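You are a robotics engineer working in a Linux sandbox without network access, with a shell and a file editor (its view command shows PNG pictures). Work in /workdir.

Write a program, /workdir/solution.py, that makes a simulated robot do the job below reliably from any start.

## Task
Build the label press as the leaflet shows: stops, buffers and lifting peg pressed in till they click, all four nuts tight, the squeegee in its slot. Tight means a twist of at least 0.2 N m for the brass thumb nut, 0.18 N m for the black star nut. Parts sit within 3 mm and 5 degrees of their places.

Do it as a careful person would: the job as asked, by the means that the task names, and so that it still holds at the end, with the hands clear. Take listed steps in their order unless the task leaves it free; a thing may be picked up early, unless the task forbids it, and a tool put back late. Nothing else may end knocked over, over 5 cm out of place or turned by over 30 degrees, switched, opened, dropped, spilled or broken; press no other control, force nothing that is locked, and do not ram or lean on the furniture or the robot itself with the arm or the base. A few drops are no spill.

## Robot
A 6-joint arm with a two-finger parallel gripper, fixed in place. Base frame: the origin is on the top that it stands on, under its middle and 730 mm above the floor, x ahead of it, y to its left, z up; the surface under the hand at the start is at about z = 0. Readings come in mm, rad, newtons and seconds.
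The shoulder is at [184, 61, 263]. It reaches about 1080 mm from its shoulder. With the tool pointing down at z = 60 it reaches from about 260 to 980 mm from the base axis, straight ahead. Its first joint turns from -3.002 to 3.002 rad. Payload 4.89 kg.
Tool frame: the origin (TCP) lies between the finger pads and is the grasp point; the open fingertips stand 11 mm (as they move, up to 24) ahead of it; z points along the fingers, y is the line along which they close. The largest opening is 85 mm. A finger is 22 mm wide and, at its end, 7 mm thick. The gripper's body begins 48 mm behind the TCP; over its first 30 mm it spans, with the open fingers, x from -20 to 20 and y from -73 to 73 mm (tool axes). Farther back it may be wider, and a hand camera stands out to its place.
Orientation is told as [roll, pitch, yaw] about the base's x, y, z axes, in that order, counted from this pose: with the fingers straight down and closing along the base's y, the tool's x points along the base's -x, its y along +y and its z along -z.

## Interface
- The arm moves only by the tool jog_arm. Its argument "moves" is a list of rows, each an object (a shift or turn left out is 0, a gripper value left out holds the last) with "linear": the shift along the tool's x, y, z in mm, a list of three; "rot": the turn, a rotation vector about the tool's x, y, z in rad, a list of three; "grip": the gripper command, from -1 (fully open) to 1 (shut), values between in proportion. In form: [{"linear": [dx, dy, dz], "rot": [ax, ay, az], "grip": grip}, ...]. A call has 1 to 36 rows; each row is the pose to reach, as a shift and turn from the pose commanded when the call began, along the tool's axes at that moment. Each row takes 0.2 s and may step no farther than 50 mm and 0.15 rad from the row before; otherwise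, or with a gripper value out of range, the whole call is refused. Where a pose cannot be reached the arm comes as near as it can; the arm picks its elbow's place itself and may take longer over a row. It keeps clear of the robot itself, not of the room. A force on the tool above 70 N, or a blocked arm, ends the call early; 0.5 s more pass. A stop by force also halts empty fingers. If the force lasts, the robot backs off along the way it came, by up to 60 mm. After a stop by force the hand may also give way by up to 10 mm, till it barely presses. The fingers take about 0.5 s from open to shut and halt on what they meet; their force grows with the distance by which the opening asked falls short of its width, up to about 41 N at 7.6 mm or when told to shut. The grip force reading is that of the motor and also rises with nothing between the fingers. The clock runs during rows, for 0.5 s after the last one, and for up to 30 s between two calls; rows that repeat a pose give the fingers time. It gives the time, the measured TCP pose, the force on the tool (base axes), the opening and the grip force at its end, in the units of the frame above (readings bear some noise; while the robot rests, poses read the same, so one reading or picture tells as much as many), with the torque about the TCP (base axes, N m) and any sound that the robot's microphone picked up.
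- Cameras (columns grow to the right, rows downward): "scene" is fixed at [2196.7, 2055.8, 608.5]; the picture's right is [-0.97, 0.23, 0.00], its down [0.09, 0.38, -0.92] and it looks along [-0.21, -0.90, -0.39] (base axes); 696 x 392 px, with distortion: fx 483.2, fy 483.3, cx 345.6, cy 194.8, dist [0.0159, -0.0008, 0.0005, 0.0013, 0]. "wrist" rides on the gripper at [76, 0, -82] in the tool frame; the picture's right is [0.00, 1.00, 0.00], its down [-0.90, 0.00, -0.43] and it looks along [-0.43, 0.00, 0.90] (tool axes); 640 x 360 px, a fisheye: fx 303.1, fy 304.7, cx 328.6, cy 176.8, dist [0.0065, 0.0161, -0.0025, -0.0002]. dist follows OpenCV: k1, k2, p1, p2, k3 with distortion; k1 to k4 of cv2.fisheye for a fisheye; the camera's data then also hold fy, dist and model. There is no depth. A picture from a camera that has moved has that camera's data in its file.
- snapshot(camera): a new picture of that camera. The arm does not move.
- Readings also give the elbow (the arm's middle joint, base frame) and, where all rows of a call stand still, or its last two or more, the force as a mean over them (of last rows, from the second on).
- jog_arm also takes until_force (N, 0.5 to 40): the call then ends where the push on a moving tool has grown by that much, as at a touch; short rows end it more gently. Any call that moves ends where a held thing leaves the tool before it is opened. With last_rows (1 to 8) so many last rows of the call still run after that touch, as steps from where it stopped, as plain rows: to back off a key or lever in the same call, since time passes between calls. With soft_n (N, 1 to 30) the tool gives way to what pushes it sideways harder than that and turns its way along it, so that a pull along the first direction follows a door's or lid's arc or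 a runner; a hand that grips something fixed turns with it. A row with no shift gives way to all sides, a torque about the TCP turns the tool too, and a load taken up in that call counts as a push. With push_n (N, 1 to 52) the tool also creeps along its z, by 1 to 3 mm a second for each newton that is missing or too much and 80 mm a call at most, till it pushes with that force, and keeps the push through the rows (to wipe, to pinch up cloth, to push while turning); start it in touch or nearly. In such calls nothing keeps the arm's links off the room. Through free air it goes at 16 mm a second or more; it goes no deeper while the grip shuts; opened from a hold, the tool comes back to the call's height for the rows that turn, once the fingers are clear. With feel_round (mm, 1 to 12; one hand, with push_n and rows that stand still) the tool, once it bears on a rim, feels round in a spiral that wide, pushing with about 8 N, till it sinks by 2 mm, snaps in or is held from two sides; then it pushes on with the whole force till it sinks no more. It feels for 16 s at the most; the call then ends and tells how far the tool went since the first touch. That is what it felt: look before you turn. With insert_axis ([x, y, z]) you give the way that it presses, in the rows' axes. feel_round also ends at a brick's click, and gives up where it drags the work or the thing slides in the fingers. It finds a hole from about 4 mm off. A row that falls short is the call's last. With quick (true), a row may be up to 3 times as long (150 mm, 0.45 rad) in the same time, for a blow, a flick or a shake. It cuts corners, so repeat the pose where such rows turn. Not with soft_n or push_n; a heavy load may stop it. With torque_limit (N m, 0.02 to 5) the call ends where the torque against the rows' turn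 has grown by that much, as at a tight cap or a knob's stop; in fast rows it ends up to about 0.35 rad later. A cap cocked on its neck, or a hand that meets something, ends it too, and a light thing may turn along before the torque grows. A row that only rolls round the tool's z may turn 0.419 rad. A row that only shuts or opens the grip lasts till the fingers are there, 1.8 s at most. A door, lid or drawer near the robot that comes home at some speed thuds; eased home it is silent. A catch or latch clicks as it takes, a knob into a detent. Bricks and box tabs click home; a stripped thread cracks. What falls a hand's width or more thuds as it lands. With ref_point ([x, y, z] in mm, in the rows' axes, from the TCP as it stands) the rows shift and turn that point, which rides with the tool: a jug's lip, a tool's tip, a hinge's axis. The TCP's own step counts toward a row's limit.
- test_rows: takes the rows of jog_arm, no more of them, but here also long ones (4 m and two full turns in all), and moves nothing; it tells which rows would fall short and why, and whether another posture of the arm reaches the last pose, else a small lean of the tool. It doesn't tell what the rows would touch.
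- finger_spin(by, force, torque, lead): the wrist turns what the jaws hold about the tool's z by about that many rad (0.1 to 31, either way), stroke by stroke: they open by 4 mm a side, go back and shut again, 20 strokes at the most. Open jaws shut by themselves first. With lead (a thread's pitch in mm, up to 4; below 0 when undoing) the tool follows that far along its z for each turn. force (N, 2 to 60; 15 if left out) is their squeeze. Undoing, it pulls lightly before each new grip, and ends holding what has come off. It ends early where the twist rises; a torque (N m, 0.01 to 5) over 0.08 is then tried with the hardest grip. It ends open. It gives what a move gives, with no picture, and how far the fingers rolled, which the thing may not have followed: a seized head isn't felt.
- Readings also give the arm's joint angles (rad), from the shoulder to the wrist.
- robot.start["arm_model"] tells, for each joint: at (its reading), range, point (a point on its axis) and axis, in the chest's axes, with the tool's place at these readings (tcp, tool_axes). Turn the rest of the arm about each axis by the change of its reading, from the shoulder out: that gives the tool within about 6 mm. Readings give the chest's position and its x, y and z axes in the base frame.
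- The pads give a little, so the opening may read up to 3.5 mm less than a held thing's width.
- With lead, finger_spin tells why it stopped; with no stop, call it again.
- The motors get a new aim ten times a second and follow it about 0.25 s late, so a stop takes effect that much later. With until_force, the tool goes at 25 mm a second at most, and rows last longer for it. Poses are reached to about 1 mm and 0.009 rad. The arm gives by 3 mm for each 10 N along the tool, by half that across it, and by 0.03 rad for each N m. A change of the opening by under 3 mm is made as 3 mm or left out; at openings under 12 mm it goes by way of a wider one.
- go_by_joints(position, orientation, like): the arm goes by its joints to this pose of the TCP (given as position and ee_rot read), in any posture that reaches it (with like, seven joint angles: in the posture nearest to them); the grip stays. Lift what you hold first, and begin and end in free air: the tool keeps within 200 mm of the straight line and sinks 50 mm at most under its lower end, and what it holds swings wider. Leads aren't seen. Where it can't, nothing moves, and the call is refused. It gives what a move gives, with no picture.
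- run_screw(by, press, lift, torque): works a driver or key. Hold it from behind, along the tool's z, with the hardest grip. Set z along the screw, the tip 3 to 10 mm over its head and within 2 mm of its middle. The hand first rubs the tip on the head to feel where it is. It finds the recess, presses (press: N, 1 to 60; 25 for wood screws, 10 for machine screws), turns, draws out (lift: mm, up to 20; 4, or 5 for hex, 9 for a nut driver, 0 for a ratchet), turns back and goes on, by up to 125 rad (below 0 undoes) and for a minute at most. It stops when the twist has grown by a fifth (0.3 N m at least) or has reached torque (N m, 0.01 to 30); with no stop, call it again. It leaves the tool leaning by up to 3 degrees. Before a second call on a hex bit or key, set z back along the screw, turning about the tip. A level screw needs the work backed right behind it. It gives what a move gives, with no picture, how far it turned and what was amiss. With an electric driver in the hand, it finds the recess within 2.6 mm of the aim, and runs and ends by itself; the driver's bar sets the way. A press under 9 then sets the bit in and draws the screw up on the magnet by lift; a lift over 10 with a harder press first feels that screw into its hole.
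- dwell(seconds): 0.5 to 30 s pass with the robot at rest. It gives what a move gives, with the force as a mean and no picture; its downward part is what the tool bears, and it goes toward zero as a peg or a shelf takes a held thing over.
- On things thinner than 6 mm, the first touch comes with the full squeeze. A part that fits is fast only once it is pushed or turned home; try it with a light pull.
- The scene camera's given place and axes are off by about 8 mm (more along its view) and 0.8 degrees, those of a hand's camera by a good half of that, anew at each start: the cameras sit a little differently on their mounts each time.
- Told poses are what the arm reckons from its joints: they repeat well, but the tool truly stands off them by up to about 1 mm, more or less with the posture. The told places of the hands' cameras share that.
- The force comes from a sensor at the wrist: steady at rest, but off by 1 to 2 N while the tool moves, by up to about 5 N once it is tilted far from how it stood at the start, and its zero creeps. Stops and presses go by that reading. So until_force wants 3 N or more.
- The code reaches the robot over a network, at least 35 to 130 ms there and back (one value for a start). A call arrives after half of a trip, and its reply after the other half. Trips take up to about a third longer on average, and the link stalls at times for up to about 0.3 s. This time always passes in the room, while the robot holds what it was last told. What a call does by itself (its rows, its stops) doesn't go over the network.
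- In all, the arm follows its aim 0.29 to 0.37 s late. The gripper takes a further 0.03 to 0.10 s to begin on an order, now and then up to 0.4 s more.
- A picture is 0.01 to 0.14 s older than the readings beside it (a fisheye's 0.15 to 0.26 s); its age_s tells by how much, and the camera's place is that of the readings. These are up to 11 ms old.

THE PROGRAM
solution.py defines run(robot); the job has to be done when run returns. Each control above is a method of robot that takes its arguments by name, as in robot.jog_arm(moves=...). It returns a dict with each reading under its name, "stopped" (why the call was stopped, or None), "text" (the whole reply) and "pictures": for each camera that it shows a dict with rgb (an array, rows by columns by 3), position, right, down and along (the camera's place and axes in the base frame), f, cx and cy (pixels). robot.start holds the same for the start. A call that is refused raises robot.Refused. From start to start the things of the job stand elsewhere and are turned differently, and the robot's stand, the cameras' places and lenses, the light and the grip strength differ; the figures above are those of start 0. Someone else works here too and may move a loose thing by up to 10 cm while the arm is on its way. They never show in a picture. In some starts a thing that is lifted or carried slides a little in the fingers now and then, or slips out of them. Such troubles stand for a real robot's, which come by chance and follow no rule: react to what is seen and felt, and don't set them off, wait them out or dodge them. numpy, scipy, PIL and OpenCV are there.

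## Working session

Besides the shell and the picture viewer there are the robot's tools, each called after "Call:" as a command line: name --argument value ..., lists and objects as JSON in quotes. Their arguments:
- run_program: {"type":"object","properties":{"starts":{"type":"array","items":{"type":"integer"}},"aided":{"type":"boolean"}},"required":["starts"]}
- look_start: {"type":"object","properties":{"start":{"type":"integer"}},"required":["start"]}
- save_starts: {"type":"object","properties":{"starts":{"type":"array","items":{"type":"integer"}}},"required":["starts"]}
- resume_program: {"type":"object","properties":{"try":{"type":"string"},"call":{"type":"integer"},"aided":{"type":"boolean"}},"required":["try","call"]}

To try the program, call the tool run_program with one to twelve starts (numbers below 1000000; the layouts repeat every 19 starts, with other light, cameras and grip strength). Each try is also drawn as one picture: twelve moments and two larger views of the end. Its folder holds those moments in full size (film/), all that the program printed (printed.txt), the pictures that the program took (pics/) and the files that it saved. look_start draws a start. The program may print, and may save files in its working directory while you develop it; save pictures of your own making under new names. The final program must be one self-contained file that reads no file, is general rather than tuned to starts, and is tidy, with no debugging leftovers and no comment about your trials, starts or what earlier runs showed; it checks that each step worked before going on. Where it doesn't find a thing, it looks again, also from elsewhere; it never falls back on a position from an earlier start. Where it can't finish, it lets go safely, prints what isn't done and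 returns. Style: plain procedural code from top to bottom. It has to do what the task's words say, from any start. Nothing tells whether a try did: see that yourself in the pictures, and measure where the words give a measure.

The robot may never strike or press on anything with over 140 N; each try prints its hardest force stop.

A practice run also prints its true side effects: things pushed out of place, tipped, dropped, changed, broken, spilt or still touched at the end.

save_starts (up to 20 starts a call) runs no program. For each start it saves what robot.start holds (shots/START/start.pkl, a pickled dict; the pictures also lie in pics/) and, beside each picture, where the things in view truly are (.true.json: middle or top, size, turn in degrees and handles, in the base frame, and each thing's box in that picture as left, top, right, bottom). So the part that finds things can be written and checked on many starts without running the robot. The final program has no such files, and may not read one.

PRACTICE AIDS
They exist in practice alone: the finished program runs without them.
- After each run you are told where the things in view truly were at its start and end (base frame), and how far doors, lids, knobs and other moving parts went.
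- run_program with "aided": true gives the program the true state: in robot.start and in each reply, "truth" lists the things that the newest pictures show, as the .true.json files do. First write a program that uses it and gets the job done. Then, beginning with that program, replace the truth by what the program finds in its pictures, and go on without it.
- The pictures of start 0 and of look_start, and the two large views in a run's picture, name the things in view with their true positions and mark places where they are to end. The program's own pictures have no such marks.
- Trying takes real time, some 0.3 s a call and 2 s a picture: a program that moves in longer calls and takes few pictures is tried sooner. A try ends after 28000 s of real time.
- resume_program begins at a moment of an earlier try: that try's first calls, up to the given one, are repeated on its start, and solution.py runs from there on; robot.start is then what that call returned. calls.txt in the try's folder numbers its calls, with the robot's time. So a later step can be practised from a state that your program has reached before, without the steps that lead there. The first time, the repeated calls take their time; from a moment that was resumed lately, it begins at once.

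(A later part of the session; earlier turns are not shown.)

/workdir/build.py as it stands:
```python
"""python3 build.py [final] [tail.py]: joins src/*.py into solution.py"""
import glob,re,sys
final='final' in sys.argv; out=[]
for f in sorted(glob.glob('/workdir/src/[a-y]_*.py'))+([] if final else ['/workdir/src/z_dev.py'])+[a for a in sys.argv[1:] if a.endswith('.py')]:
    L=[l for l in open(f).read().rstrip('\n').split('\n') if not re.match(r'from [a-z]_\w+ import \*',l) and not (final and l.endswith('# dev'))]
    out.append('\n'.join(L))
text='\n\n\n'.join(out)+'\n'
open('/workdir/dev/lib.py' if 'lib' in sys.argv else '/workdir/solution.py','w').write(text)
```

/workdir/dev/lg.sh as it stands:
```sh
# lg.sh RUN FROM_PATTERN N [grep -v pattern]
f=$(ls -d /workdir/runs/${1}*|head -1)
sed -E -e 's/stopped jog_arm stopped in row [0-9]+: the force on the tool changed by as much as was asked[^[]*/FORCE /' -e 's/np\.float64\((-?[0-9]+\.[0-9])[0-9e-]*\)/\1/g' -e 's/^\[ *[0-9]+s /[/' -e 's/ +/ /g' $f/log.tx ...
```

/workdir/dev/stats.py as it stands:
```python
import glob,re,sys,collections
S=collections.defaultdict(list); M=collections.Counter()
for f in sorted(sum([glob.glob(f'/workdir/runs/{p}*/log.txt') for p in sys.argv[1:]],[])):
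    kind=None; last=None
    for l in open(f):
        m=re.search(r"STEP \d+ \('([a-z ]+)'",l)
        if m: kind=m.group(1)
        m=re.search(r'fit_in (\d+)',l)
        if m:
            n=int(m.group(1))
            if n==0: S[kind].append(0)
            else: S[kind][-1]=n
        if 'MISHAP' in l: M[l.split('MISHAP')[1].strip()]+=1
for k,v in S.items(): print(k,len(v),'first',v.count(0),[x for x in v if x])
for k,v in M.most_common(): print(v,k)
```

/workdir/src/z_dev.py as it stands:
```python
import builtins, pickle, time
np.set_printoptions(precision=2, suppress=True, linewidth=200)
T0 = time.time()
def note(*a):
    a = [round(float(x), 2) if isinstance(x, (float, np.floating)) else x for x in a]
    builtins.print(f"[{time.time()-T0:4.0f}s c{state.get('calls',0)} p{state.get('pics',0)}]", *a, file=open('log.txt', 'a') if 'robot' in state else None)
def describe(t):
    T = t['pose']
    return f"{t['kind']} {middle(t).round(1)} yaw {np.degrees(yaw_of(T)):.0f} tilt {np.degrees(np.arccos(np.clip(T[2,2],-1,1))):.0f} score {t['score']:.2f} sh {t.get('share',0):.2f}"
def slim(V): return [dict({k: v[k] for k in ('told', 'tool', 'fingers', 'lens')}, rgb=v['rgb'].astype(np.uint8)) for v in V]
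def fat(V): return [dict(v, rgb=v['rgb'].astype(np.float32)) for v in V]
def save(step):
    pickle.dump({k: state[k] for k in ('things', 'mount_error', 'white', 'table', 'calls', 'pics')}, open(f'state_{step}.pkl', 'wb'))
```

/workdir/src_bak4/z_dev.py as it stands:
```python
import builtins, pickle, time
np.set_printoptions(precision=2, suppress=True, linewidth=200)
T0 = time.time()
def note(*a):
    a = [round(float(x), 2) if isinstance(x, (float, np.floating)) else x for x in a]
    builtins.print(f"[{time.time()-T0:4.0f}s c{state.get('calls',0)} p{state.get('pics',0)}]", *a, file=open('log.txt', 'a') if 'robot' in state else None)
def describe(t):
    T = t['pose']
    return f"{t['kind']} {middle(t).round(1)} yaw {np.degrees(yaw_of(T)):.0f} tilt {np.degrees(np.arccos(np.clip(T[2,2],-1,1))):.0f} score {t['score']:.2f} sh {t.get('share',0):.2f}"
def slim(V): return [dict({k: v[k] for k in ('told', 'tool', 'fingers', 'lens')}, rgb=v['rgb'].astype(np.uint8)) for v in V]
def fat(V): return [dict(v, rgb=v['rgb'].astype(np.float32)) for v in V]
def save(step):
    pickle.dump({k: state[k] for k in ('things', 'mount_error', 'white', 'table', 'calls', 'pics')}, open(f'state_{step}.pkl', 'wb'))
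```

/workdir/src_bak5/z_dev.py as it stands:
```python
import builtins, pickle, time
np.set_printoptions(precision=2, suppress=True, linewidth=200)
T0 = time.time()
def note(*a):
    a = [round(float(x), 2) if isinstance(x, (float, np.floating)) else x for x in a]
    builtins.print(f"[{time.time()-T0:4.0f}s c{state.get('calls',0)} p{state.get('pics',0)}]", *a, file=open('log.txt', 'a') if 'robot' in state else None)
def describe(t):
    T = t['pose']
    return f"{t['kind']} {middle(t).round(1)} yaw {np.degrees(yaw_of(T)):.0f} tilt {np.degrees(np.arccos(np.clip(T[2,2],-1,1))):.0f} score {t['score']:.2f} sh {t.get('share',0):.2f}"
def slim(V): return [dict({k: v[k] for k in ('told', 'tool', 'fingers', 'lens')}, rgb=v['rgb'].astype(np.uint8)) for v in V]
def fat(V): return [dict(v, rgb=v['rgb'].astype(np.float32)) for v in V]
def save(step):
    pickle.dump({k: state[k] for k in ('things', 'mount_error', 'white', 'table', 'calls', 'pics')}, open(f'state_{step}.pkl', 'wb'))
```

```bash
cd /workdir; python3 dev/stats.py 058; for s in 113 132 128 133 129 134; do echo == $s; bash dev/lg.sh 058_start$s "STEP 18" 45 "refit\|measure" | cut -c1-200 | sed '/STEP 19/,$d'; done
```

```text
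stop 25 first 25 []
buffer 12 first 12 []
shim 12 first 12 []
block 12 first 12 []
hinge bar 6 first 6 []
keeper 12 first 12 []
thumb nut 12 first 12 []
screen 6 first 5 [1]
strip 6 first 6 []
star nut 12 first 12 []
lifting peg 6 first 5 [1]
squeegee 6 first 2 [1, 1, 1, 1]
1 the block is not where it was
1 the screen has shifted in the fingers
== 113
[c497 p103] STEP 18 ('lifting peg', 'screen', (84, 0, 18))
[c497 p103] plan lifting peg [ 474.2 -162.2 20. ] yaw -0 tilt 90 score 0.63 sh 0.68 ('goal', 22.0, -0.0)
[c503 p104] pick short -0.42 [-0.8, -0.1, 0.7]
[c504 p104] gap 21.7 22.0 [-1.1, 0.1, 1.0]
[c510 p105] FORCE [563.9, -345.7, 80.3] [3.4, -1.4, 1.4]
[c510 p105] fit_in 0 (0, 0) left 8.78 depth -0.7 [3.4, -1.4, 1.4] [0.05, 0.22, 0.1]
[c510 p105] press [0. 0. 0.] [ 563.9 -345.7 80.3] False
[c511 p105] press [0.1 0.9 4.9] [ 564.1 -345.5 80.3] False
[c512 p105] press [ 0. 3.2 10.4] [ 564.2 -345.7 80.2] False
[c513 p105] press [ 1. 1.3 15.9] [ 564.2 -345.7 80.2] False
[c514 p105] press [ 0.5 1.2 21.4] [ 564.3 -345.7 80.1] False
[c515 p105] press [ 0.1 1.7 27.1] [ 564.4 -345.8 80. ] False
[c516 p105] press [-1. -0.2 32.7] [ 564.4 -345.8 80. ] False
[c521 p106] FORCE [562.8, -346.4, 78.6] [2.7, -0.7, 1.9]
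[c521 p106] fit_in 1 (0, 0) left 6.9 depth -0.7 [2.7, -0.7, 1.9] [0.07, 0.34, 0.14]
[c521 p106] press [0. 0. 0.] [ 562.8 -346.4 78.6] False
[c522 p106] press [-1.8 0. 3.6] [ 563.1 -346.4 78.3] False
[c523 p106] press [-0.1 0.2 7.6] [ 563.1 -346.3 77.5] False
[c524 p106] press [ 0.1 -0.5 8.9] [ 563.1 -346.3 76.1] False
[c525 p106] press [-0.1 -0.2 12.1] [ 563.2 -346.3 75.7] False
[c526 p106] press [-0.2 0.6 17. ] [ 563.1 -346.4 74.8] False
[c527 p106] press [-1.1 0.7 20.9] [ 563.5 -346.5 74.1] False
[c528 p106] press [ 0.1 0.8 15.7] [ 563.5 -346.5 70.2] True
== 132
[c458 p91] STEP 18 ('lifting peg', 'screen', (84, 0, 18))
[c458 p91] plan lifting peg [ 474.8 -161. 20. ] yaw 1 tilt 90 score 0.62 sh 0.67 ('goal', 22.0, -0.0)
[c464 p92] pick short -0.16 [-0.2, -1.2, 0.1]
[c465 p92] gap 21.6 22.0 [-0.9, -1.4, 0.8]
[c471 p93] FORCE [560.1, -354.1, 77.0] [0.8, -1.0, -1.0]
[c471 p93] fit_in 0 (0, 0) left 4.72 depth -0.7 [0.8, -1.0, -1.0] [0.04, 0.07, 0.06]
[c471 p93] press [0. 0. 0.] [ 560.1 -354.1 77. ] False
[c472 p93] press [0. 0.4 3.9] [ 560.4 -353.9 76.3] False
[c473 p93] press [-0.8 0.9 7.7] [ 560.3 -354.2 75.4] False
[c474 p93] press [-0.6 1.1 11.4] [ 560.5 -354.2 75. ] False
[c475 p93] press [-0.4 1.2 15.1] [ 560.5 -354.3 74.1] False
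[c476 p93] press [-0.3 1.5 10.5] [ 560.5 -354.4 70.4] True
== 128
[c489 p96] STEP 18 ('lifting peg', 'screen', (84, 0, 18))
[c489 p96] plan lifting peg [ 529.5 -182.4 20. ] yaw 76 tilt 90 score 0.75 sh 0.81 ('goal', 22.0, -0.0)
[c495 p97] pick short -0.25 [-1.1, -0.1, -0.5]
[c496 p97] gap 20.9 22.0 [-0.7, -0.1, 0.1]
[c502 p98] FORCE [530.7, -421.7, 79.8] [-0.4, 0.5, -1.4]
[c502 p98] fit_in 0 (0, 0) left 6.38 depth -0.7 [-0.4, 0.5, -1.4] [-0.1, -0.22, -0.03]
[c502 p98] press [0. 0. 0.] [ 530.7 -421.7 79.8] False
[c503 p98] press [ 0.9 -2.6 2.7] [ 530.8 -421.8 79.3] False
[c504 p98] press [-1. 0.8 7.2] [ 530.7 -421.8 79.3] False
[c505 p98] press [-1.3 1.2 10. ] [ 530.7 -421.9 78.5] False
[c506 p98] press [ 0.9 0.5 12. ] [ 530.6 -421.6 77.8] False
[c507 p98] press [-1. 0.8 7.3] [ 530.6 -421.7 74.2] True
== 133
[c526 p102] STEP 18 ('lifting peg', 'screen', (84, 0, 18))
[c526 p102] plan lifting peg [ 526.6 -148.5 20.6] yaw -94 tilt 92 score 0.67 sh 0.78 ('goal', 22.0, -0.0)
[c532 p103] pick short -0.04 [0.9, -2.2, -2.5]
[c533 p103] gap 20.6 22.0 [0.8, -2.3, -2.4]
[c539 p104] FORCE [563.0, -352.1, 78.8] [-0.7, 3.3, 0.3]
[c539 p104] fit_in 0 (0, 0) left 8.08 depth -0.7 [-0.7, 3.3, 0.3] [0.02, 0.09, 0.08]
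[c539 p104] press [0. 0. 0.] [ 563. -352.1 78.8] False
[c540 p104] press [-0.4 -0.1 3.9] [ 563.1 -352.1 78.2] False
[c541 p104] press [-0.3 -0.2 6.1] [ 563. -352.2 77.7] False
[c542 p104] press [-0.4 0.4 8.6] [ 563.3 -352.2 76.2] False
[c543 p104] press [-0.8 0.2 11.1] [ 563.5 -352.5 75.7] False
[c544 p104] press [-0.9 0.4 16.2] [ 563.4 -352.6 74.6] False
[c545 p104] press [ 1.7 -1.2 10.1] [ 563.5 -352.7 71.1] True
== 129
[c439 p88] STEP 18 ('lifting peg', 'screen', (84, 0, 18))
[c439 p88] plan lifting peg [527. 80. 20.] yaw -88 tilt 90 score 0.61 sh 0.69 ('goal', 22.0, -0.0)
[c445 p89] pick short 0.65 [-0.7, -1.0, 1.2]
[c446 p89] gap 20.9 22.0 [-0.7, -0.9, 1.0]
[c452 p90] FORCE [562.8, -353.3, 75.6] [1.0, 0.9, -3.2]
[c452 p90] fit_in 0 (0, 0) left 6.51 depth -0.7 [1.0, 0.9, -3.2] [0.18, 0.28, 0.2]
[c452 p90] press [0. 0. 0.] [ 562.8 -353.3 75.6] False
[c453 p90] press [ 0.6 -0.3 3.6] [ 562.7 -353.5 74.8] False
[c454 p90] press [0.3 0.8 8.2] [ 562.8 -353.6 74.3] False
[c455 p90] press [-0.1 0.8 11.2] [ 562.9 -353.7 73.9] False
[c456 p90] press [-0.3 1. 14. ] [ 562.9 -353.8 73. ] False
[c457 p90] press [0.1 0.1 8.9] [ 562.9 -353.9 68.8] True
== 134
[c495 p95] STEP 18 ('lifting peg', 'screen', (84, 0, 18))
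[c495 p95] plan lifting peg [533.5 45.6 20. ] yaw -91 tilt 90 score 0.69 sh 0.74 ('goal', 22.0, -0.0)
[c501 p96] pick short -0.63 [-1.5, 1.3, 1.3]
[c502 p96] gap 21.1 22.0 [-1.6, 1.2, 1.8]
[c508 p97] FORCE [558.5, -399.2, 81.0] [-2.3, 2.2, 0.0]
[c508 p97] fit_in 0 (0, 0) left 6.4 depth -0.7 [-2.3, 2.2, 0.0] [-0.23, -0.24, 0.13]
[c508 p97] press [0. 0. 0.] [ 558.5 -399.2 81. ] False
[c509 p97] press [-2.1 0.6 3.7] [ 558.7 -399.6 80.6] False
[c510 p97] press [-0.3 0. 8.2] [ 558.7 -399.8 79.7] False
[c511 p97] press [-0.2 0.3 10.8] [ 558.5 -399.6 79.3] False
[c512 p97] press [-0.4 0.8 14.3] [ 558.7 -399.9 78.6] False
[c513 p97] press [0.1 0.6 9.8] [ 558.9 -400. 74.5] True
```

```bash
cd /workdir; python3 build.py final; python3 dev/unused.py; wc solution.py; grep -n "note(\|describe\|save(\|pickle\|open(\|# dev\|truth\|trial\|import " solution.py; python3 -m pyflakes solution.py 2>&1 | head; cp solution.py dev/sol_final_059.py; sed -n 1,345p solution.py
```

```text
unused top ['run'] dups []
undefined set()
lines 1630 long []
 1630 10648 77084 solution.py
7:import functools
9:import cv2
10:import numpy as np
11:from numpy.linalg import inv
12:from scipy.spatial.transform import Rotation
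python3.13: No module named pyflakes
"""Build the label press with one arm, guided by the wrist camera and the force sensor.

Lengths are in mm, angles in rad, poses are 4 x 4 matrices in the robot's base frame. Things are found by their
colour and outline, measured by fitting their edges, and gripped in a way that leaves the hand and the arm clear
both where a part is taken and where it goes.
"""
import functools

import cv2
import numpy as np
from numpy.linalg import inv
from scipy.spatial.transform import Rotation

X, Y, Z = np.eye(3)
state = {'mount_error': np.eye(4), 'white': np.ones(3), 'margin': 0}


# ---------------------------------------------------------------- poses

def pose(position=(0, 0, 0), turn=(0, 0, 0)):
    """A pose from a position and a rotation vector."""
    T = np.eye(4)
    T[:3, :3] = cv2.Rodrigues(np.array(turn, float))[0]
    T[:3, 3] = position
    return T


def flat(x, y, z, yaw=0.0):
    return pose((x, y, z), (0, 0, yaw))


def shifted(T, shift):
    return pose(shift) @ T


def apply(T, points):
    return np.asarray(points, float) @ T[:3, :3].T + T[:3, 3]


def turn_of(T):
    return Rotation.from_matrix(T[:3, :3]).as_rotvec()


def yaw_of(T):
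    return float(np.arctan2(T[1, 0], T[0, 0]))


def wrap(angle):
    return (angle + np.pi) % (2 * np.pi) - np.pi


def size(v):
    return np.linalg.norm(v, axis=-1)


def dot(a, b):
    return (a * b).sum(-1)


def unit(v):
    return v / (size(v)[..., None] + 1e-12)


def swing(a, b):
    """The shortest turn that takes the direction a to the direction b."""
    axis = np.cross(a, b)
    return unit(axis) * np.arctan2(size(axis), a @ b)


def grid(*axes):
    return np.stack(np.meshgrid(*axes, indexing='ij'), -1).reshape(-1, len(axes)).astype(float)


# ---------------------------------------------------------------- shapes: lists of (sort, pose, half sizes)

def box(x0, x1, y0, y1, z0, z1, sort='box'):
    return sort, pose(((x0 + x1) / 2, (y0 + y1) / 2, (z0 + z1) / 2)), np.abs([x1 - x0, y1 - y0, z1 - z0]) / 2


def rod(x, y, z0, z1, radius, sort='rod'):
    return sort, pose((x, y, (z0 + z1) / 2)), np.array([radius, radius, (z1 - z0) / 2])


def hole(x, y, z0, z1, radius):
    return rod(x, y, z0, z1, radius, 'hole')


def moved(shape, T):
    return [(sort, T @ place, half) for sort, place, half in shape]


def solids(shape):
    return [solid for solid in shape if solid[0] != 'hole']


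def unpack(shape):
    sorts, places, halves = zip(*shape)
    places = np.array(places)
    return np.array(['box' not in sort for sort in sorts]), places[:, None, :3, 3], places[:, :3, :3], np.array(halves)[:, None]


def distances(shape, points):
    """For each solid and point, their distance; it is below zero inside the solid."""
    if not solids(shape):
        return np.full((1, len(points)), 1e3)
    is_round, middles, axes, halves = unpack(solids(shape))
    p = np.abs((points - middles) @ axes)
    p[is_round, :, 0] = np.hypot(p[is_round, :, 0], p[is_round, :, 1])
    p[is_round, :, 1] = 0
    p -= halves
    return size(np.maximum(p, 0)) + np.minimum(p.max(-1), 0)


def near(shape, point, reach):
    """The solids of a shape that may come within reach of a point."""
    return [solid for solid in solids(shape) if size(solid[1][:3, 3] - point) - size(solid[2]) < reach]


def blocked(shape, points, eye, grow=0.0):
    """For each solid and point, whether the solid lies between the point and the eye."""
    is_round, middles, axes, halves = unpack(shape)
    start, step = (points - middles) @ axes, (eye - points) @ axes + 1e-9
    a, b = (-halves - grow - start) / step, (halves + grow - start) / step
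    enter, leave = np.minimum(a, b).max(-1), np.maximum(a, b).min(-1)
    p, q = start[is_round, :, :2], step[is_round, :, :2]
    qq, pq = (q * q).sum(-1), (p * q).sum(-1)
    root = np.sqrt(np.maximum(pq * pq - qq * ((p * p).sum(-1) - (halves[is_round, :, 0] + grow) ** 2), 0))
    enter[is_round] = np.maximum(enter[is_round], (-pq - root) / qq)
    leave[is_round] = np.minimum(leave[is_round], (-pq + root) / qq)
    return (enter < leave) & (leave > 0) & (enter < 1)


def hull(solid):
    """The corners of a box, or points round the two rims of a rod."""
    sort, place, half = solid
    if 'box' in sort:
        return apply(place, grid((-1, 1), (-1, 1), (-1, 1)) * half)
    angle, end = grid(np.arange(16) * np.pi / 8, (-1, 1)).T
    return apply(place, np.c_[np.cos(angle), np.sin(angle), end] * half)


def corners(shape):
    return np.concatenate([hull(solid) for solid in solids(shape)])


def skin(shape, pitch):
    """Points on the faces of a shape's boxes."""
    points = []
    for _, place, half in shape:
        cloud = grid(*(np.linspace(-1, 1, int(np.ceil(2 * h / pitch)) + 1) for h in half))
        points.append(apply(place, cloud[np.abs(cloud).max(1) == 1] * half))
    return np.concatenate(points)


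def fingertip(gap):
    """How far the fingertips stand ahead of the TCP at an opening."""
    return float(np.interp(gap, [0, 17, 30, 43, 64, 85], [24.0, 24.1, 23.5, 21.9, 18.0, 11.0]))


def finger_shape(gap):
    """The two fingers in the tool's frame: first their ends, then the links behind them."""
    tip, h = fingertip(gap), gap / 2
    links = ((11, h, h + 7.5, 40, 0), (9, h + 4, h + 14, 60, 18), (14, h + 2, h + 27, 65, 34),
             (19, max(h - 8, min(h, 7)), h + 32, 70, 44))
    return [box(-half, half, side * inner, side * outer, tip - back, tip - front)
            for half, inner, outer, back, front in links for side in (-1, 1)]


HAND_BODY = [box(-21, 21, -73, 73, -80, -46), box(-39, 39, -45, 45, -145, -76), box(39, 96, -25, 25, -125, -68)]


# ---------------------------------------------------------------- the things of the job

DECK = 14.0
ROUNDING = {'rounded box': 3.5, 'rounded rod': 1.5}
PEG_HOLES = [(-28, -25), (-28, 25), (30, -53), (104, -60), (104, 60)]
RACK_HOLES = [(120, 44 * k - 110) for k in range(6)]
SIDES = (-1, 1)
LEAFLET_LEAN = pose(turn=(0, -0.465, 0))
TABLE = [box(-540, 210, -600, 600, -25, 0)]


def plate(thickness):
    return [box(-33, 33, -13, 13, 0, thickness)] + [hole(22 * k, 0, 0, thickness, 4.6) for k in SIDES]


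def knob(radius, bore):
    return [rod(0, 0, 6, 16, radius), rod(0, 0, 0, 6, 7), hole(0, 0, 0, 16, bore)]


def trough(x0, x1, y0, y1, z0, z1, wall, end):
    return [box(x0, x1, y0, y0 + wall, z0, z1), box(x0, x1, y1 - wall, y1, z0, z1),
            box(x0, x0 + end, y0 + wall, y1 - wall, z0, z1), box(x1 - end, x1, y0 + wall, y1 - wall, z0, z1)]


SHAPES = {
    'base': [box(-135, 135, -125, 125, 2, DECK), box(-20, 75, -45, 45, DECK, 24)]
    + trough(14.4, 115.6, 98.4, 115.6, DECK, 28, 5, 4) + [hole(x, y, 4, DECK, 4.05) for x, y in PEG_HOLES]
    + [solid for k in SIDES for solid in (box(-68, -54, 55 * k, 75 * k, DECK, 18.5),
                                          rod(-117, 101 * k, DECK, 51.2, 3.8), rod(-73, 101 * k, DECK, 45, 3.5))],
    'fittings board': [box(-150, 150, -135, 135, 0, 9), box(105, 135, -130, 130, 9, 21),
                       box(-51, -43, -115, 115, 9, 17), box(-7, 1, -115, 115, 9, 17)]
    + [hole(x, y, 9, 21, 4.6) for x, y in RACK_HOLES],
    'screen board': [box(-170, 170, -135, 135, 0, 9)] + trough(-131, -29, 96, 114, 9, 23, 5.2, 4)
    + [box(134, 166, 56 * k, 64 * k, 9, 17) for k in SIDES],
    'leaflet': moved([box(-3, 0, -210, 210, 0, 304)], LEAFLET_LEAN),
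    'stop': [rod(0, 0, 0, 11, 6.85), rod(0, 0, -8.7, 0, 3.6)],
    'buffer': [rod(0, 0, 0, 13, 9, 'rounded rod'), rod(0, 0, -8.7, 0, 3.7)],
    'lifting peg': [rod(0, 0, 11.7, 23.7, 11, 'rounded rod'), rod(0, 0, 0, 11.7, 7.5), rod(0, 0, -9.5, 0, 3.8)],
    'shim': plate(5),
    'keeper': plate(8),
    'block': [box(4.5 * k, 33 * k, -13, 13, 0, 14.8) for k in SIDES] + [box(-4.5, 4.5, -13, 13, 0, 6)]
    + [hole(22 * k, 0, 0, 14.8, 4.6) for k in SIDES],
    'hinge bar': [box(-9.7, 9.7, -85, 85, 0, 19.7), box(9.7, 45, -85, 85, 0, 8)] + [rod(31, 45 * k, 8, 43.3, 3) for k in SIDES]
    + moved([rod(0, 10.3, -110.5, -85, 3.6), rod(0, 10.3, 85, 110.5, 3.6)], pose(turn=(np.pi / 2, 0, 0))),
    'thumb nut': knob(12.7, 4.1),
    'star nut': knob(12.6, 3.1),
    'screen': [box(-73, 73, -63, 63, 0, 1)] + trough(-95, 95, -85, 85, 0, 18, 22, 22)
    + [hole(-84, 45 * k, 0, 18, 3.6) for k in SIDES] + [hole(84, 0, 0, 18, 4.1)],
    'strip': [box(-10, 10, -75, 75, 0, 8)] + [hole(0, 45 * k, 0, 8, 3.55) for k in SIDES],
    'squeegee': [box(-45, 45, -8, 8, 17.5, 58, 'rounded box'), box(-45, 45, -2.9, 2.9, 0, 17.5)],
}

# How many there are of each part, and its colour.
PARTS = {'stop': (3, 'red'), 'buffer': (2, 'dark'), 'shim': (2, 'blue'), 'block': (2, 'light'),
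         'hinge bar': (1, 'light'), 'keeper': (2, 'light'), 'thumb nut': (2, 'yellow'), 'screen': (1, 'purple'),
         'strip': (1, 'orange'), 'star nut': (2, 'dark'), 'lifting peg': (1, 'yellow'), 'squeegee': (1, 'tan')}
PEGS = ('stop', 'buffer', 'lifting peg')
NUTS = ('thumb nut', 'star nut')
ROUND = PEGS + NUTS
HINGED = ('hinge bar', 'screen', 'strip', 'star nut', 'lifting peg')
PITCH = {'thumb nut': 1.25, 'star nut': 1.0}

# The things that show their colour only in part: the colour, where it shows, and what covers it.
MARKS = {'base': ('green', SHAPES['base'][:1], SHAPES['base'][1:6]),
         'fittings board': ('brown', SHAPES['fittings board'][:1], []),
         'screen board': ('brown', SHAPES['screen board'][:1], []),
         'screen': ('purple', SHAPES['screen'][:1], []),
         'squeegee': ('tan', SHAPES['squeegee'][:1], [])}

# The turns that take a part from upright to the other ways in which it can come to rest.
ON_END, ON_SIDE, UPSIDE_DOWN = (0, np.pi / 2, 0), (np.pi / 2, 0, 0), (np.pi, 0, 0)
ON_SHANK = (0, 1.1, 0)
TUMBLES = {**{kind: (ON_END, UPSIDE_DOWN) for kind in NUTS}, **{kind: (ON_END, UPSIDE_DOWN, ON_SHANK) for kind in PEGS},
           'block': (ON_SIDE, UPSIDE_DOWN), 'keeper': (ON_SIDE,), 'strip': (ON_END,), 'squeegee': (ON_SIDE, ON_END)}

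# The steps in the leaflet's order: the part, the thing that it goes on, and its place on that thing.
STEPS = (
    [('stop', 'base', (x, y, DECK)) for x, y in PEG_HOLES[:3]]
    + [('buffer', 'base', (x, y, DECK)) for x, y in PEG_HOLES[3:]]
    + [('shim', 'base', (-95, 101 * k, DECK)) for k in SIDES]
    + [('block', 'base', (-95, 101 * k, 19)) for k in SIDES]
    + [('hinge bar', 'base', (-95, 0, 18.7))]
    + [('keeper', 'base', (-95, 101 * k, 33.8)) for k in SIDES]
    + [('thumb nut', 'base', (-117, 101 * k, 41.8)) for k in SIDES]
    + [('screen', 'hinge bar', (115, 0, 8)), ('strip', 'hinge bar', (31, 0, 26))]
    + [('star nut', 'hinge bar', (31, 45 * k, 34)) for k in SIDES]
    + [('lifting peg', 'screen', (84, 0, 18)), ('squeegee', 'base', (65, 107, DECK))]
)

# For each part: how high over its place it first meets the press, and from how high it may be left to slide home.
ENTRY = {'stop': (8.7, 5), 'buffer': (8.7, 5), 'lifting peg': (9.5, 5.5), 'shim': (37.2, 3), 'block': (32.2, 2),
         'hinge bar': (15, 0), 'keeper': (17.4, 2), 'thumb nut': (9.4, 0), 'screen': (35.3, 0), 'strip': (17.3, 1),
         'star nut': (9.4, 0), 'squeegee': (14, 0)}


def bottom(kind, T):
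    """The height of what a part rests on; a peg that stands upright rests on its shoulder."""
    return T[2, 3] if kind in PEGS and T[2, 2] > 0.9 else corners(moved(SHAPES[kind], T))[:, 2].min()


def rests(kind):
    """The poses in which a thing can rest on the level z = 0, the upright one first."""
    tumbled = [pose(turn=turn) for turn in TUMBLES.get(kind, ())]
    return [np.eye(4)] + [shifted(T, -bottom(kind, T) * Z) for T in tumbled]


def span_of(kind):
    return size(corners(SHAPES[kind])[:, :2]).max()


def middle(thing):
    return apply(thing['pose'], SHAPES[thing['kind']][0][1][:3, 3] * Z)


def shape_of(*group):
    return [solid for thing in group for solid in moved(SHAPES[thing['kind']], thing['pose'])]


# ---------------------------------------------------------------- camera

MOUNT = pose((76.5, 0, -82.5), (0, -0.4467, 0)) @ flat(0, 0, 0, np.pi / 2)


def make_view(picture, tool_pose, gap):
    told = np.eye(4)
    told[:3, :3] = Rotation.from_matrix(np.c_[picture['right'], picture['down'], picture['along']]).as_matrix()
    told[:3, 3] = picture['position']
    return {'rgb': picture['rgb'].astype(np.float32), 'told': told, 'tool': tool_pose,
            'fingers': moved(finger_shape(gap) + HAND_BODY[:1], tool_pose),
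            'lens': (picture['f'], picture['fy'], picture['cx'], picture['cy'], picture['dist'])}


def camera(view):
    return view['told'] @ state['mount_error']


def bend(k, angle):
    square = angle * angle
    return 1 + square * (k[0] + square * (k[1] + square * (k[2] + square * k[3])))


def to_pixels(view, q):
    """The pixels of points given in the camera's frame."""
    fx, fy, cx, cy, k = view['lens']
    r = np.hypot(q[..., 0], q[..., 1]) + 1e-9
    angle = np.arctan2(r, q[..., 2])
    scale = angle * bend(k, angle) / r
    return np.stack([fx * scale * q[..., 0] + cx, fy * scale * q[..., 1] + cy], -1)


def project(view, points):
    return to_pixels(view, apply(inv(camera(view)), points))


def sight_lines(view, pixels):
    fx, fy, cx, cy, k = view['lens']
    x, y = (pixels[..., 0] - cx) / fx, (pixels[..., 1] - cy) / fy
    angle = r = np.hypot(x, y) + 1e-9
    for _ in range(6):
        angle = r / bend(k, angle)
    return np.stack([np.sin(angle) * x / r, np.sin(angle) * y / r, np.cos(angle)], -1) @ camera(view)[:3, :3].T


def sample(image, pixels, how=cv2.INTER_LINEAR):
    return cv2.remap(image, pixels.astype(np.float32), None, how, borderMode=cv2.BORDER_REPLICATE)


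def in_picture(view, pixels):
    rows, columns = view['rgb'].shape[:2]
    u, v = pixels[..., 0], pixels[..., 1]
    return (u > 4) & (u < columns - 5) & (v > 4) & (v < rows - 5) & (size(pixels - view['lens'][2:4]) < 320)


# ---------------------------------------------------------------- measuring by edges
```

Call:
run_program --starts '[200,201,202,203,204,205]'

```text
start 200: the program ran to its end; ended at 1804 s after 643 calls; force stops 0; side effects: none; picture: runs/059_start200/film.png
truly, at the start (base frame, mm): press base middle [442.0, -439.0, 26.0], turned 90.0 degrees; blue shim middle [405.0, -215.0, 20.0], turned 91.0 degrees; white bearing block middle [325.0, -253.0, 16.0], turned -160.0 degrees; keeper plate middle [403.0, -95.0, 21.0], turned 91.0 degrees; blue shim middle [404.0, -155.0, 20.0], turned 91.0 degrees; white bearing block middle [313.0, -42.0, 16.0], turned 13.0 degrees; keeper plate middle [402.0, -35.0, 21.0], turned 91.0 degrees; hinge bar middle [428.0, -700.0, 31.0], turned -8.0 degrees; label screen middle [366.0, -865.0, 18.0], turned -78.0 degrees; orange clamp strip middle [591.0, -707.0, 19.0], turned 96.0 degrees; small squeegee middle [362.0, -634.0, 38.0], turned 90.0 degrees; red lay stop middle [494.0, -250.0, 16.0], turned 164.0 degrees; red lay stop middle [349.0, -187.0, 16.0], turned 161.0 degrees; red lay stop middle [520.0, -154.0, 16.0], turned -88.0 degrees; black buffer middle [520.0, -104.0, 18.0], turned 75.0 degrees; black buffer middle [548.0, -57.0, 23.0], turned 91.0 degrees
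truly, at the end (base frame, mm): press base middle [442.0, -438.0, 26.0], turned 89.0 degrees; blue shim middle [345.0, -537.0, 16.0], turned 89.0 degrees; white bearing block middle [348.0, -335.0, 26.0], turned -91.0 degrees; keeper plate middle [348.0, -335.0, 38.0], turned 89.0 degrees; white bearing block middle [346.0, -537.0, 26.0], turned 89.0 degrees; keeper plate middle [346.0, -537.0, 38.0], turned 89.0 degrees; hinge bar middle [364.0, -436.0, 41.0], turned 89.0 degrees; label screen middle [462.0, -437.0, 36.0], turned 89.0 degrees; orange clamp strip middle [377.0, -436.0, 49.0], turned 90.0 degrees; small squeegee middle [508.0, -331.0, 43.0], turned 90.0 degrees; brass thumb nut middle [323.0, -537.0, 49.0], turned 55.0 degrees; brass thumb nut middle [326.0, -335.0, 50.0], turned -97.0 degrees; black star nut middle [378.0, -391.0, 61.0], turned -122.0 degrees; black star nut middle [378.0, -481.0, 61.0], turned -38.0 degrees; yellow lifting peg middle [546.0, -439.0, 52.0], turned 57.0 degrees; fittings board middle [428.0, -124.0, 11.0], turned 91.0 degrees
truly, parts that move: white proof box left lid wing turns from 90 (shut) to 0 (open) degrees: 0 at the start, 0 to 0 on the way, 0 at the end; white proof box left side turns from 90 (shut) to 0 (open) degrees: 0 at the start, 0 to 0 on the way, 0 at the end; white proof box back wall turns from 90 (shut) to 0 (open) degrees: -0 at the start, -0 to -0 on the way, -0 at the end; white proof box lid turns from 90 (shut) to 0 (open) degrees: 0 at the start, 0 to 0 on the way, 0 at the end; white proof box left front ear turns from 90 (shut) to 0 (open) degrees: -0 at the start, -0 to -0 on the way, -0 at the end; white proof box lid flap turns from 90 (shut) to 0 (open) degrees: 0 at the start, 0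 to 0 on the way, 0 at the end
stop: the stop is not where it was put
stop: the stop is not where it was
screen: the hand was stopped on its way
The press is built.

start 201: the program ran to its end; ended at 1550 s after 516 calls; force stops 0; side effects: none; picture: runs/059_start201/film.png
truly, at the start (base frame, mm): press base middle [442.0, -339.0, 26.0], turned 90.0 degrees; blue shim middle [417.0, -129.0, 20.0], turned 90.0 degrees; white bearing block middle [338.0, -83.0, 16.0], turned -139.0 degrees; keeper plate middle [417.0, -9.0, 21.0], turned 90.0 degrees; blue shim middle [417.0, -69.0, 20.0], turned 90.0 degrees; white bearing block middle [333.0, 61.0, 16.0], turned 0.0 degrees; keeper plate middle [417.0, 51.0, 21.0], turned 90.0 degrees; hinge bar middle [525.0, -646.0, 31.0], turned 86.0 degrees; label screen middle [359.0, -731.0, 18.0], turned -88.0 degrees; orange clamp strip middle [623.0, -624.0, 16.0], turned -80.0 degrees; small squeegee middle [335.0, -557.0, 38.0], turned 102.0 degrees; red lay stop middle [562.0, -149.0, 22.0], turned 90.0 degrees; red lay stop middle [562.0, -105.0, 22.0], turned 90.0 degrees; red lay stop middle [562.0, -61.0, 22.0], turned 90.0 degrees; black buffer middle [562.0, -17.0, 23.0], turned 90.0 degrees; black buffer middle [562.0, 27.0, 23.0], turned 90.0 degrees
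truly, at the end (base frame, mm): press base middle [441.0, -337.0, 26.0], turned 89.0 degrees; blue shim middle [345.0, -437.0, 17.0], turned 89.0 degrees; white bearing block middle [345.0, -437.0, 26.0], turned -91.0 degrees; keeper plate middle [349.0, -235.0, 38.0], turned 88.0 degrees; white bearing block middle [347.0, -234.0, 26.0], turned -91.0 degrees; keeper plate middle [344.0, -436.0, 38.0], turned 89.0 degrees; hinge bar middle [364.0, -336.0, 41.0], turned 89.0 degrees; label screen middle [461.0, -337.0, 36.0], turned 89.0 degrees; orange clamp strip middle [377.0, -336.0, 49.0], turned -90.0 degrees; small squeegee middle [507.0, -231.0, 43.0], turned 89.0 degrees; brass thumb nut middle [326.0, -234.0, 50.0], turned 49.0 degrees; black star nut middle [377.0, -381.0, 61.0], turned 40.0 degrees; black star nut middle [378.0, -291.0, 61.0], turned -25.0 degrees; yellow lifting peg middle [545.0, -338.0, 52.0], turned 51.0 degrees; press leaflet middle [125.0, -356.0, 133.0], turned 85.0 degrees; fittings board middle [442.0, -39.0, 11.0], turned 90.0 degrees
truly, parts that move: white proof box left lid wing turns from 90 (shut) to 0 (open) degrees: 0 at the start, 0 to 0 on the way, 0 at the end; white proof box left back ear turns from 90 (shut) to 0 (open) degrees: 0 at the start, 0 to 0 on the way, 0 at the end; white proof box left side turns from 90 (shut) to 0 (open) degrees: 0 at the start, 0 to 0 on the way, 0 at the end
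strip: the fingers did not get the strip
The press is built.

start 202: the program ran to its end; ended at 1777 s after 622 calls; force stops 0; side effects: none; picture: runs/059_start202/film.png
truly, at the start (base frame, mm): press base middle [442.0, -439.0, 26.0], turned 90.0 degrees; blue shim middle [417.0, -229.0, 20.0], turned 90.0 degrees; white bearing block middle [320.0, -155.0, 16.0], turned -73.0 degrees; keeper plate middle [417.0, -109.0, 21.0], turned 90.0 degrees; blue shim middle [417.0, -169.0, 20.0], turned 90.0 degrees; white bearing block middle [329.0, -12.0, 16.0], turned -107.0 degrees; keeper plate middle [417.0, -49.0, 21.0], turned 90.0 degrees; hinge bar middle [548.0, -786.0, 31.0], turned 97.0 degrees; label screen middle [375.0, -816.0, 18.0], turned 97.0 degrees; orange clamp strip middle [624.0, -756.0, 4.0], turned -80.0 degrees; small squeegee middle [392.0, -653.0, 38.0], turned -91.0 degrees; red lay stop middle [526.0, -166.0, 16.0], turned -152.0 degrees; red lay stop middle [562.0, -205.0, 22.0], turned 90.0 degrees; red lay stop middle [428.0, -269.0, 16.0], turned -33.0 degrees; black buffer middle [483.0, -176.0, 18.0], turned -149.0 degrees; black buffer middle [538.0, -70.0, 18.0], turned -16.0 degrees
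truly, at the end (base frame, mm): press base middle [442.0, -437.0, 26.0], turned 89.0 degrees; blue shim middle [345.0, -537.0, 17.0], turned 89.0 degrees; white bearing block middle [345.0, -537.0, 26.0], turned -91.0 degrees; keeper plate middle [349.0, -335.0, 38.0], turned 89.0 degrees; blue shim middle [349.0, -335.0, 17.0], turned 88.0 degrees; white bearing block middle [349.0, -334.0, 26.0], turned -91.0 degrees; keeper plate middle [345.0, -536.0, 38.0], turned 89.0 degrees; hinge bar middle [365.0, -434.0, 41.0], turned 89.0 degrees; label screen middle [462.0, -436.0, 36.0], turned 89.0 degrees; orange clamp strip middle [378.0, -434.0, 49.0], turned -90.0 degrees; small squeegee middle [508.0, -331.0, 43.0], turned -91.0 degrees; brass thumb nut middle [327.0, -334.0, 50.0], turned -131.0 degrees; brass thumb nut middle [323.0, -536.0, 50.0], turned 19.0 degrees; black star nut middle [378.0, -480.0, 61.0], turned 126.0 degrees; black star nut middle [379.0, -390.0, 61.0], turned 4.0 degrees; yellow lifting peg middle [546.0, -437.0, 52.0], turned 171.0 degrees
truly, parts that move: white proof box left side turns from 90 (shut) to 0 (open) degrees: 0 at the start, 0 to 0 on the way, 0 at the end
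The press is built.

start 203: the program ran to its end; ended at 1579 s after 561 calls; force stops 0; side effects: none; picture: runs/059_start203/film.png
truly, at the start (base frame, mm): press base middle [442.0, -439.0, 26.0], turned 90.0 degrees; blue shim middle [411.0, -227.0, 20.0], turned 89.0 degrees; white bearing block middle [325.0, -190.0, 16.0], turned 179.0 degrees; keeper plate middle [414.0, -107.0, 21.0], turned 89.0 degrees; blue shim middle [413.0, -167.0, 20.0], turned 89.0 degrees; white bearing block middle [328.0, -80.0, 16.0], turned 179.0 degrees; keeper plate middle [415.0, -47.0, 21.0], turned 89.0 degrees; hinge bar middle [522.0, -762.0, 31.0], turned 91.0 degrees; label screen middle [350.0, -839.0, 18.0], turned -57.0 degrees; orange clamp strip middle [589.0, -761.0, 21.0], turned 91.0 degrees; small squeegee middle [381.0, -685.0, 38.0], turned 96.0 degrees; red lay stop middle [526.0, -265.0, 16.0], turned 95.0 degrees; red lay stop middle [557.0, -206.0, 22.0], turned 89.0 degrees; red lay stop middle [475.0, -195.0, 16.0], turned 110.0 degrees; black buffer middle [357.0, -12.0, 18.0], turned 103.0 degrees; brass thumb nut middle [494.0, -229.0, 17.0], turned 89.0 degrees
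truly, at the end (base frame, mm): press base middle [441.0, -438.0, 26.0], turned 89.0 degrees; blue shim middle [346.0, -537.0, 17.0], turned 90.0 degrees; white bearing block middle [346.0, -539.0, 26.0], turned -90.0 degrees; keeper plate middle [347.0, -336.0, 38.0], turned 90.0 degrees; blue shim middle [347.0, -336.0, 17.0], turned 89.0 degrees; white bearing block middle [348.0, -336.0, 26.0], turned 89.0 degrees; keeper plate middle [346.0, -537.0, 38.0], turned 90.0 degrees; hinge bar middle [364.0, -438.0, 41.0], turned 90.0 degrees; label screen middle [462.0, -437.0, 36.0], turned 90.0 degrees; orange clamp strip middle [377.0, -438.0, 49.0], turned 90.0 degrees; small squeegee middle [507.0, -331.0, 43.0], turned 89.0 degrees; brass thumb nut middle [323.0, -538.0, 50.0], turned -17.0 degrees; brass thumb nut middle [325.0, -336.0, 50.0], turned 118.0 degrees; black star nut middle [378.0, -393.0, 61.0], turned -11.0 degrees; black star nut middle [377.0, -483.0, 61.0], turned 66.0 degrees; yellow lifting peg middle [546.0, -437.0, 52.0], turned 44.0 degrees
truly, parts that move: white proof box left lid wing turns from 90 (shut) to 0 (open) degrees: 0 at the start, 0 to 0 on the way, 0 at the end; white proof box lid flap turns from 90 (shut) to 0 (open) degrees: 0 at the start, 0 to 0 on the way, 0 at the end; white proof box lid turns from 90 (shut) to 0 (open) degrees: 0 at the start, 0 to 0 on the way, 0 at the end
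stop: the stop is not where it was put
The press is built.

start 204: the program ran to its end; ended at 1590 s after 543 calls; force stops 0; side effects: none; picture: runs/059_start204/film.png
truly, at the start (base frame, mm): press base middle [442.0, -439.0, 26.0], turned 90.0 degrees; blue shim middle [417.0, -229.0, 20.0], turned 90.0 degrees; white bearing block middle [330.0, -194.0, 16.0], turned 180.0 degrees; keeper plate middle [417.0, -109.0, 21.0], turned 90.0 degrees; blue shim middle [417.0, -169.0, 20.0], turned 90.0 degrees; white bearing block middle [326.0, -109.0, 16.0], turned -77.0 degrees; keeper plate middle [417.0, -49.0, 21.0], turned 90.0 degrees; hinge bar middle [515.0, -770.0, 31.0], turned 92.0 degrees; label screen middle [327.0, -854.0, 18.0], turned -153.0 degrees; orange clamp strip middle [620.0, -741.0, 4.0], turned 87.0 degrees; small squeegee middle [418.0, -677.0, 38.0], turned 113.0 degrees; black buffer middle [368.0, -269.0, 18.0], turned -76.0 degrees; black buffer middle [562.0, -73.0, 23.0], turned 90.0 degrees; brass thumb nut middle [483.0, -146.0, 17.0], turned -82.0 degrees; black star nut middle [508.0, -96.0, 17.0], turned 134.0 degrees; black star nut middle [489.0, -12.0, 17.0], turned -133.0 degrees
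truly, at the end (base frame, mm): press base middle [442.0, -438.0, 26.0], turned 89.0 degrees; blue shim middle [346.0, -537.0, 17.0], turned 90.0 degrees; white bearing block middle [346.0, -538.0, 26.0], turned 90.0 degrees; keeper plate middle [348.0, -336.0, 38.0], turned 90.0 degrees; blue shim middle [348.0, -336.0, 17.0], turned 89.0 degrees; white bearing block middle [348.0, -336.0, 26.0], turned -91.0 degrees; keeper plate middle [346.0, -538.0, 38.0], turned 89.0 degrees; hinge bar middle [364.0, -436.0, 41.0], turned 90.0 degrees; label screen middle [461.0, -437.0, 36.0], turned 90.0 degrees; orange clamp strip middle [377.0, -437.0, 49.0], turned 90.0 degrees; small squeegee middle [508.0, -332.0, 43.0], turned -91.0 degrees; brass thumb nut middle [326.0, -336.0, 50.0], turned 180.0 degrees; brass thumb nut middle [324.0, -538.0, 50.0], turned -167.0 degrees; black star nut middle [378.0, -481.0, 61.0], turned -71.0 degrees; black star nut middle [378.0, -391.0, 61.0], turned 180.0 degrees; yellow lifting peg middle [545.0, -436.0, 53.0], turned 120.0 degrees
The press is built.

start 205: the program ran to its end; ended at 1436 s after 482 calls; force stops 0; side effects: none; picture: runs/059_start205/film.png
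truly, at the start (base frame, mm): press base middle [442.0, -339.0, 26.0], turned 90.0 degrees; blue shim middle [417.0, -129.0, 20.0], turned 90.0 degrees; white bearing block middle [314.0, -123.0, 16.0], turned 45.0 degrees; keeper plate middle [417.0, -9.0, 21.0], turned 90.0 degrees; blue shim middle [417.0, -69.0, 20.0], turned 90.0 degrees; white bearing block middle [336.0, -6.0, 16.0], turned -42.0 degrees; keeper plate middle [417.0, 51.0, 21.0], turned 90.0 degrees; hinge bar middle [528.0, -620.0, 31.0], turned 93.0 degrees; label screen middle [357.0, -720.0, 18.0], turned 121.0 degrees; orange clamp strip middle [595.0, -617.0, 21.0], turned 93.0 degrees; small squeegee middle [360.0, -523.0, 38.0], turned 93.0 degrees; black buffer middle [562.0, -17.0, 23.0], turned 90.0 degrees; black buffer middle [562.0, 27.0, 23.0], turned 90.0 degrees; brass thumb nut middle [522.0, -152.0, 17.0], turned -3.0 degrees; brass thumb nut middle [481.0, -92.0, 17.0], turned -129.0 degrees; black star nut middle [500.0, -9.0, 17.0], turned 90.0 degrees
truly, at the end (base frame, mm): press base middle [441.0, -338.0, 26.0], turned 89.0 degrees; blue shim middle [346.0, -438.0, 16.0], turned 90.0 degrees; white bearing block middle [345.0, -438.0, 26.0], turned 89.0 degrees; keeper plate middle [348.0, -236.0, 38.0], turned 90.0 degrees; blue shim middle [348.0, -235.0, 16.0], turned 89.0 degrees; white bearing block middle [348.0, -236.0, 26.0], turned -91.0 degrees; keeper plate middle [346.0, -437.0, 38.0], turned 89.0 degrees; hinge bar middle [364.0, -337.0, 41.0], turned 89.0 degrees; label screen middle [461.0, -339.0, 36.0], turned 89.0 degrees; orange clamp strip middle [377.0, -337.0, 49.0], turned 89.0 degrees; small squeegee middle [507.0, -232.0, 43.0],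 turned 89.0 degrees; brass thumb nut middle [326.0, -235.0, 50.0], turned -11.0 degrees; brass thumb nut middle [323.0, -437.0, 50.0], turned -172.0 degrees; black star nut middle [377.0, -382.0, 61.0], turned 40.0 degrees; black star nut middle [378.0, -292.0, 61.0], turned 26.0 degrees; yellow lifting peg middle [545.0, -339.0, 52.0], turned -94.0 degrees
truly, parts that move: white proof box left side turns from 90 (shut) to 0 (open) degrees: 0 at the start, 0 to 0 on the way, 0 at the end; white proof box back wall turns from 90 (shut) to 0 (open) degrees: -0 at the start, -0 to -0 on the way, -0 at the end; white proof box left lid wing turns from 90 (shut) to 0 (open) degrees: 0 at the start, 0 to 0 on the way, 0 at the end; white proof box front wall turns from 90 (shut) to 0 (open) degrees: -0 at the start, -0 to -0 on the way, -0 at the end
The press is built.
```

```bash
cd /workdir; ls runs/059_start200 runs/059_start200/film; head -c 1500 runs/059_start200/calls.txt; for s in 200 201 202 203 204 205; do echo $s; grep -c "" runs/059_start$s/calls.txt; grep -i -c "snap\|click" runs/059_start$s/calls.txt; grep -i "thud\|crack" runs/059_start$s/calls.txt | head -3; done; cat runs/059_start200/printed.txt
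```

```text
runs/059_start200:
calls.txt
film
film.png
pics
printed.txt
solution.py

runs/059_start200/film:
00_0s.png
01_66s.png
02_132s.png
03_225s.png
04_318s.png
05_393s.png
06_544s.png
07_672s.png
08_968s.png
09_1358s.png
10_1529s.png
11_1804s.png
1 1.4 s jog_arm
2 3.8 s jog_arm
3 3.9 s snapshot
4 6.7 s jog_arm
5 6.7 s snapshot
6 9.5 s jog_arm
7 9.5 s snapshot
8 12.3 s jog_arm
9 12.4 s snapshot
10 44.7 s jog_arm
11 44.8 s snapshot
12 46.6 s jog_arm
13 46.6 s snapshot
14 50.7 s jog_arm
15 50.7 s snapshot
16 52.9 s jog_arm
17 53.0 s snapshot
18 56.4 s jog_arm
19 56.5 s snapshot
20 58.5 s jog_arm
21 58.5 s snapshot
22 66.2 s jog_arm
23 66.2 s snapshot
24 83.6 s jog_arm
25 83.7 s snapshot
26 85.7 s jog_arm
27 85.7 s snapshot
28 87.7 s jog_arm
29 87.8 s snapshot
30 89.8 s jog_arm
31 89.8 s snapshot
32 91.8 s jog_arm
33 91.9 s snapshot
34 93.9 s jog_arm
35 93.9 s snapshot
36 124.4 s jog_arm
37 124.4 s snapshot
38 132.1 s jog_arm
39 132.2 s snapshot
40 134.4 s jog_arm
41 134.4 s snapshot
42 136.6 s jog_arm
43 136.7 s snapshot
44 138.9 s jog_arm
45 138.9 s snapshot
46 141.2 s jog_arm
47 141.2 s snapshot
48 143.2 s jog_arm
49 143.3 s snapshot
50 145.1 s jog_arm
51 145.1 s snapshot
52 148.1 s jog_arm
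53 148.2 s snapshot
54 179.7 s jog_arm
55 182.7 s jog_arm
56 184.3 s jog_arm
57 184.3 s snapshot
58 186.2 s jog_arm
59 188.6 s jog_arm
60 189.9 s jog_arm
61 191.5 s jog_arm
62 194.3 s jog_arm
63 196.2 s jog_arm
64 199.6 s jog_arm
65 201.0 s jog_arm
66 202.7 s jog_arm
67 202.8 s snapshot
68 206.1 s jog_arm
69 207.1 s jog_arm
70 210.4 s jog_arm
71 212.0 s jog_arm
72 212.0 s snapshot
73 213.9 s jog_arm
74 216.5 s jog_arm
75 217.8 s jog_arm
76 219.4 s jog_arm
77 222.8 s jog_arm
78 224.6 s jog_arm
79 224.6 s snapshot
80 226.5 s jog_arm
8200
643
131
201
516
103
202
622
115
203
561
107
204
543
101
205
482
94
stop: the stop is not where it was put
stop: the stop is not where it was
screen: the hand was stopped on its way
The press is built.
```

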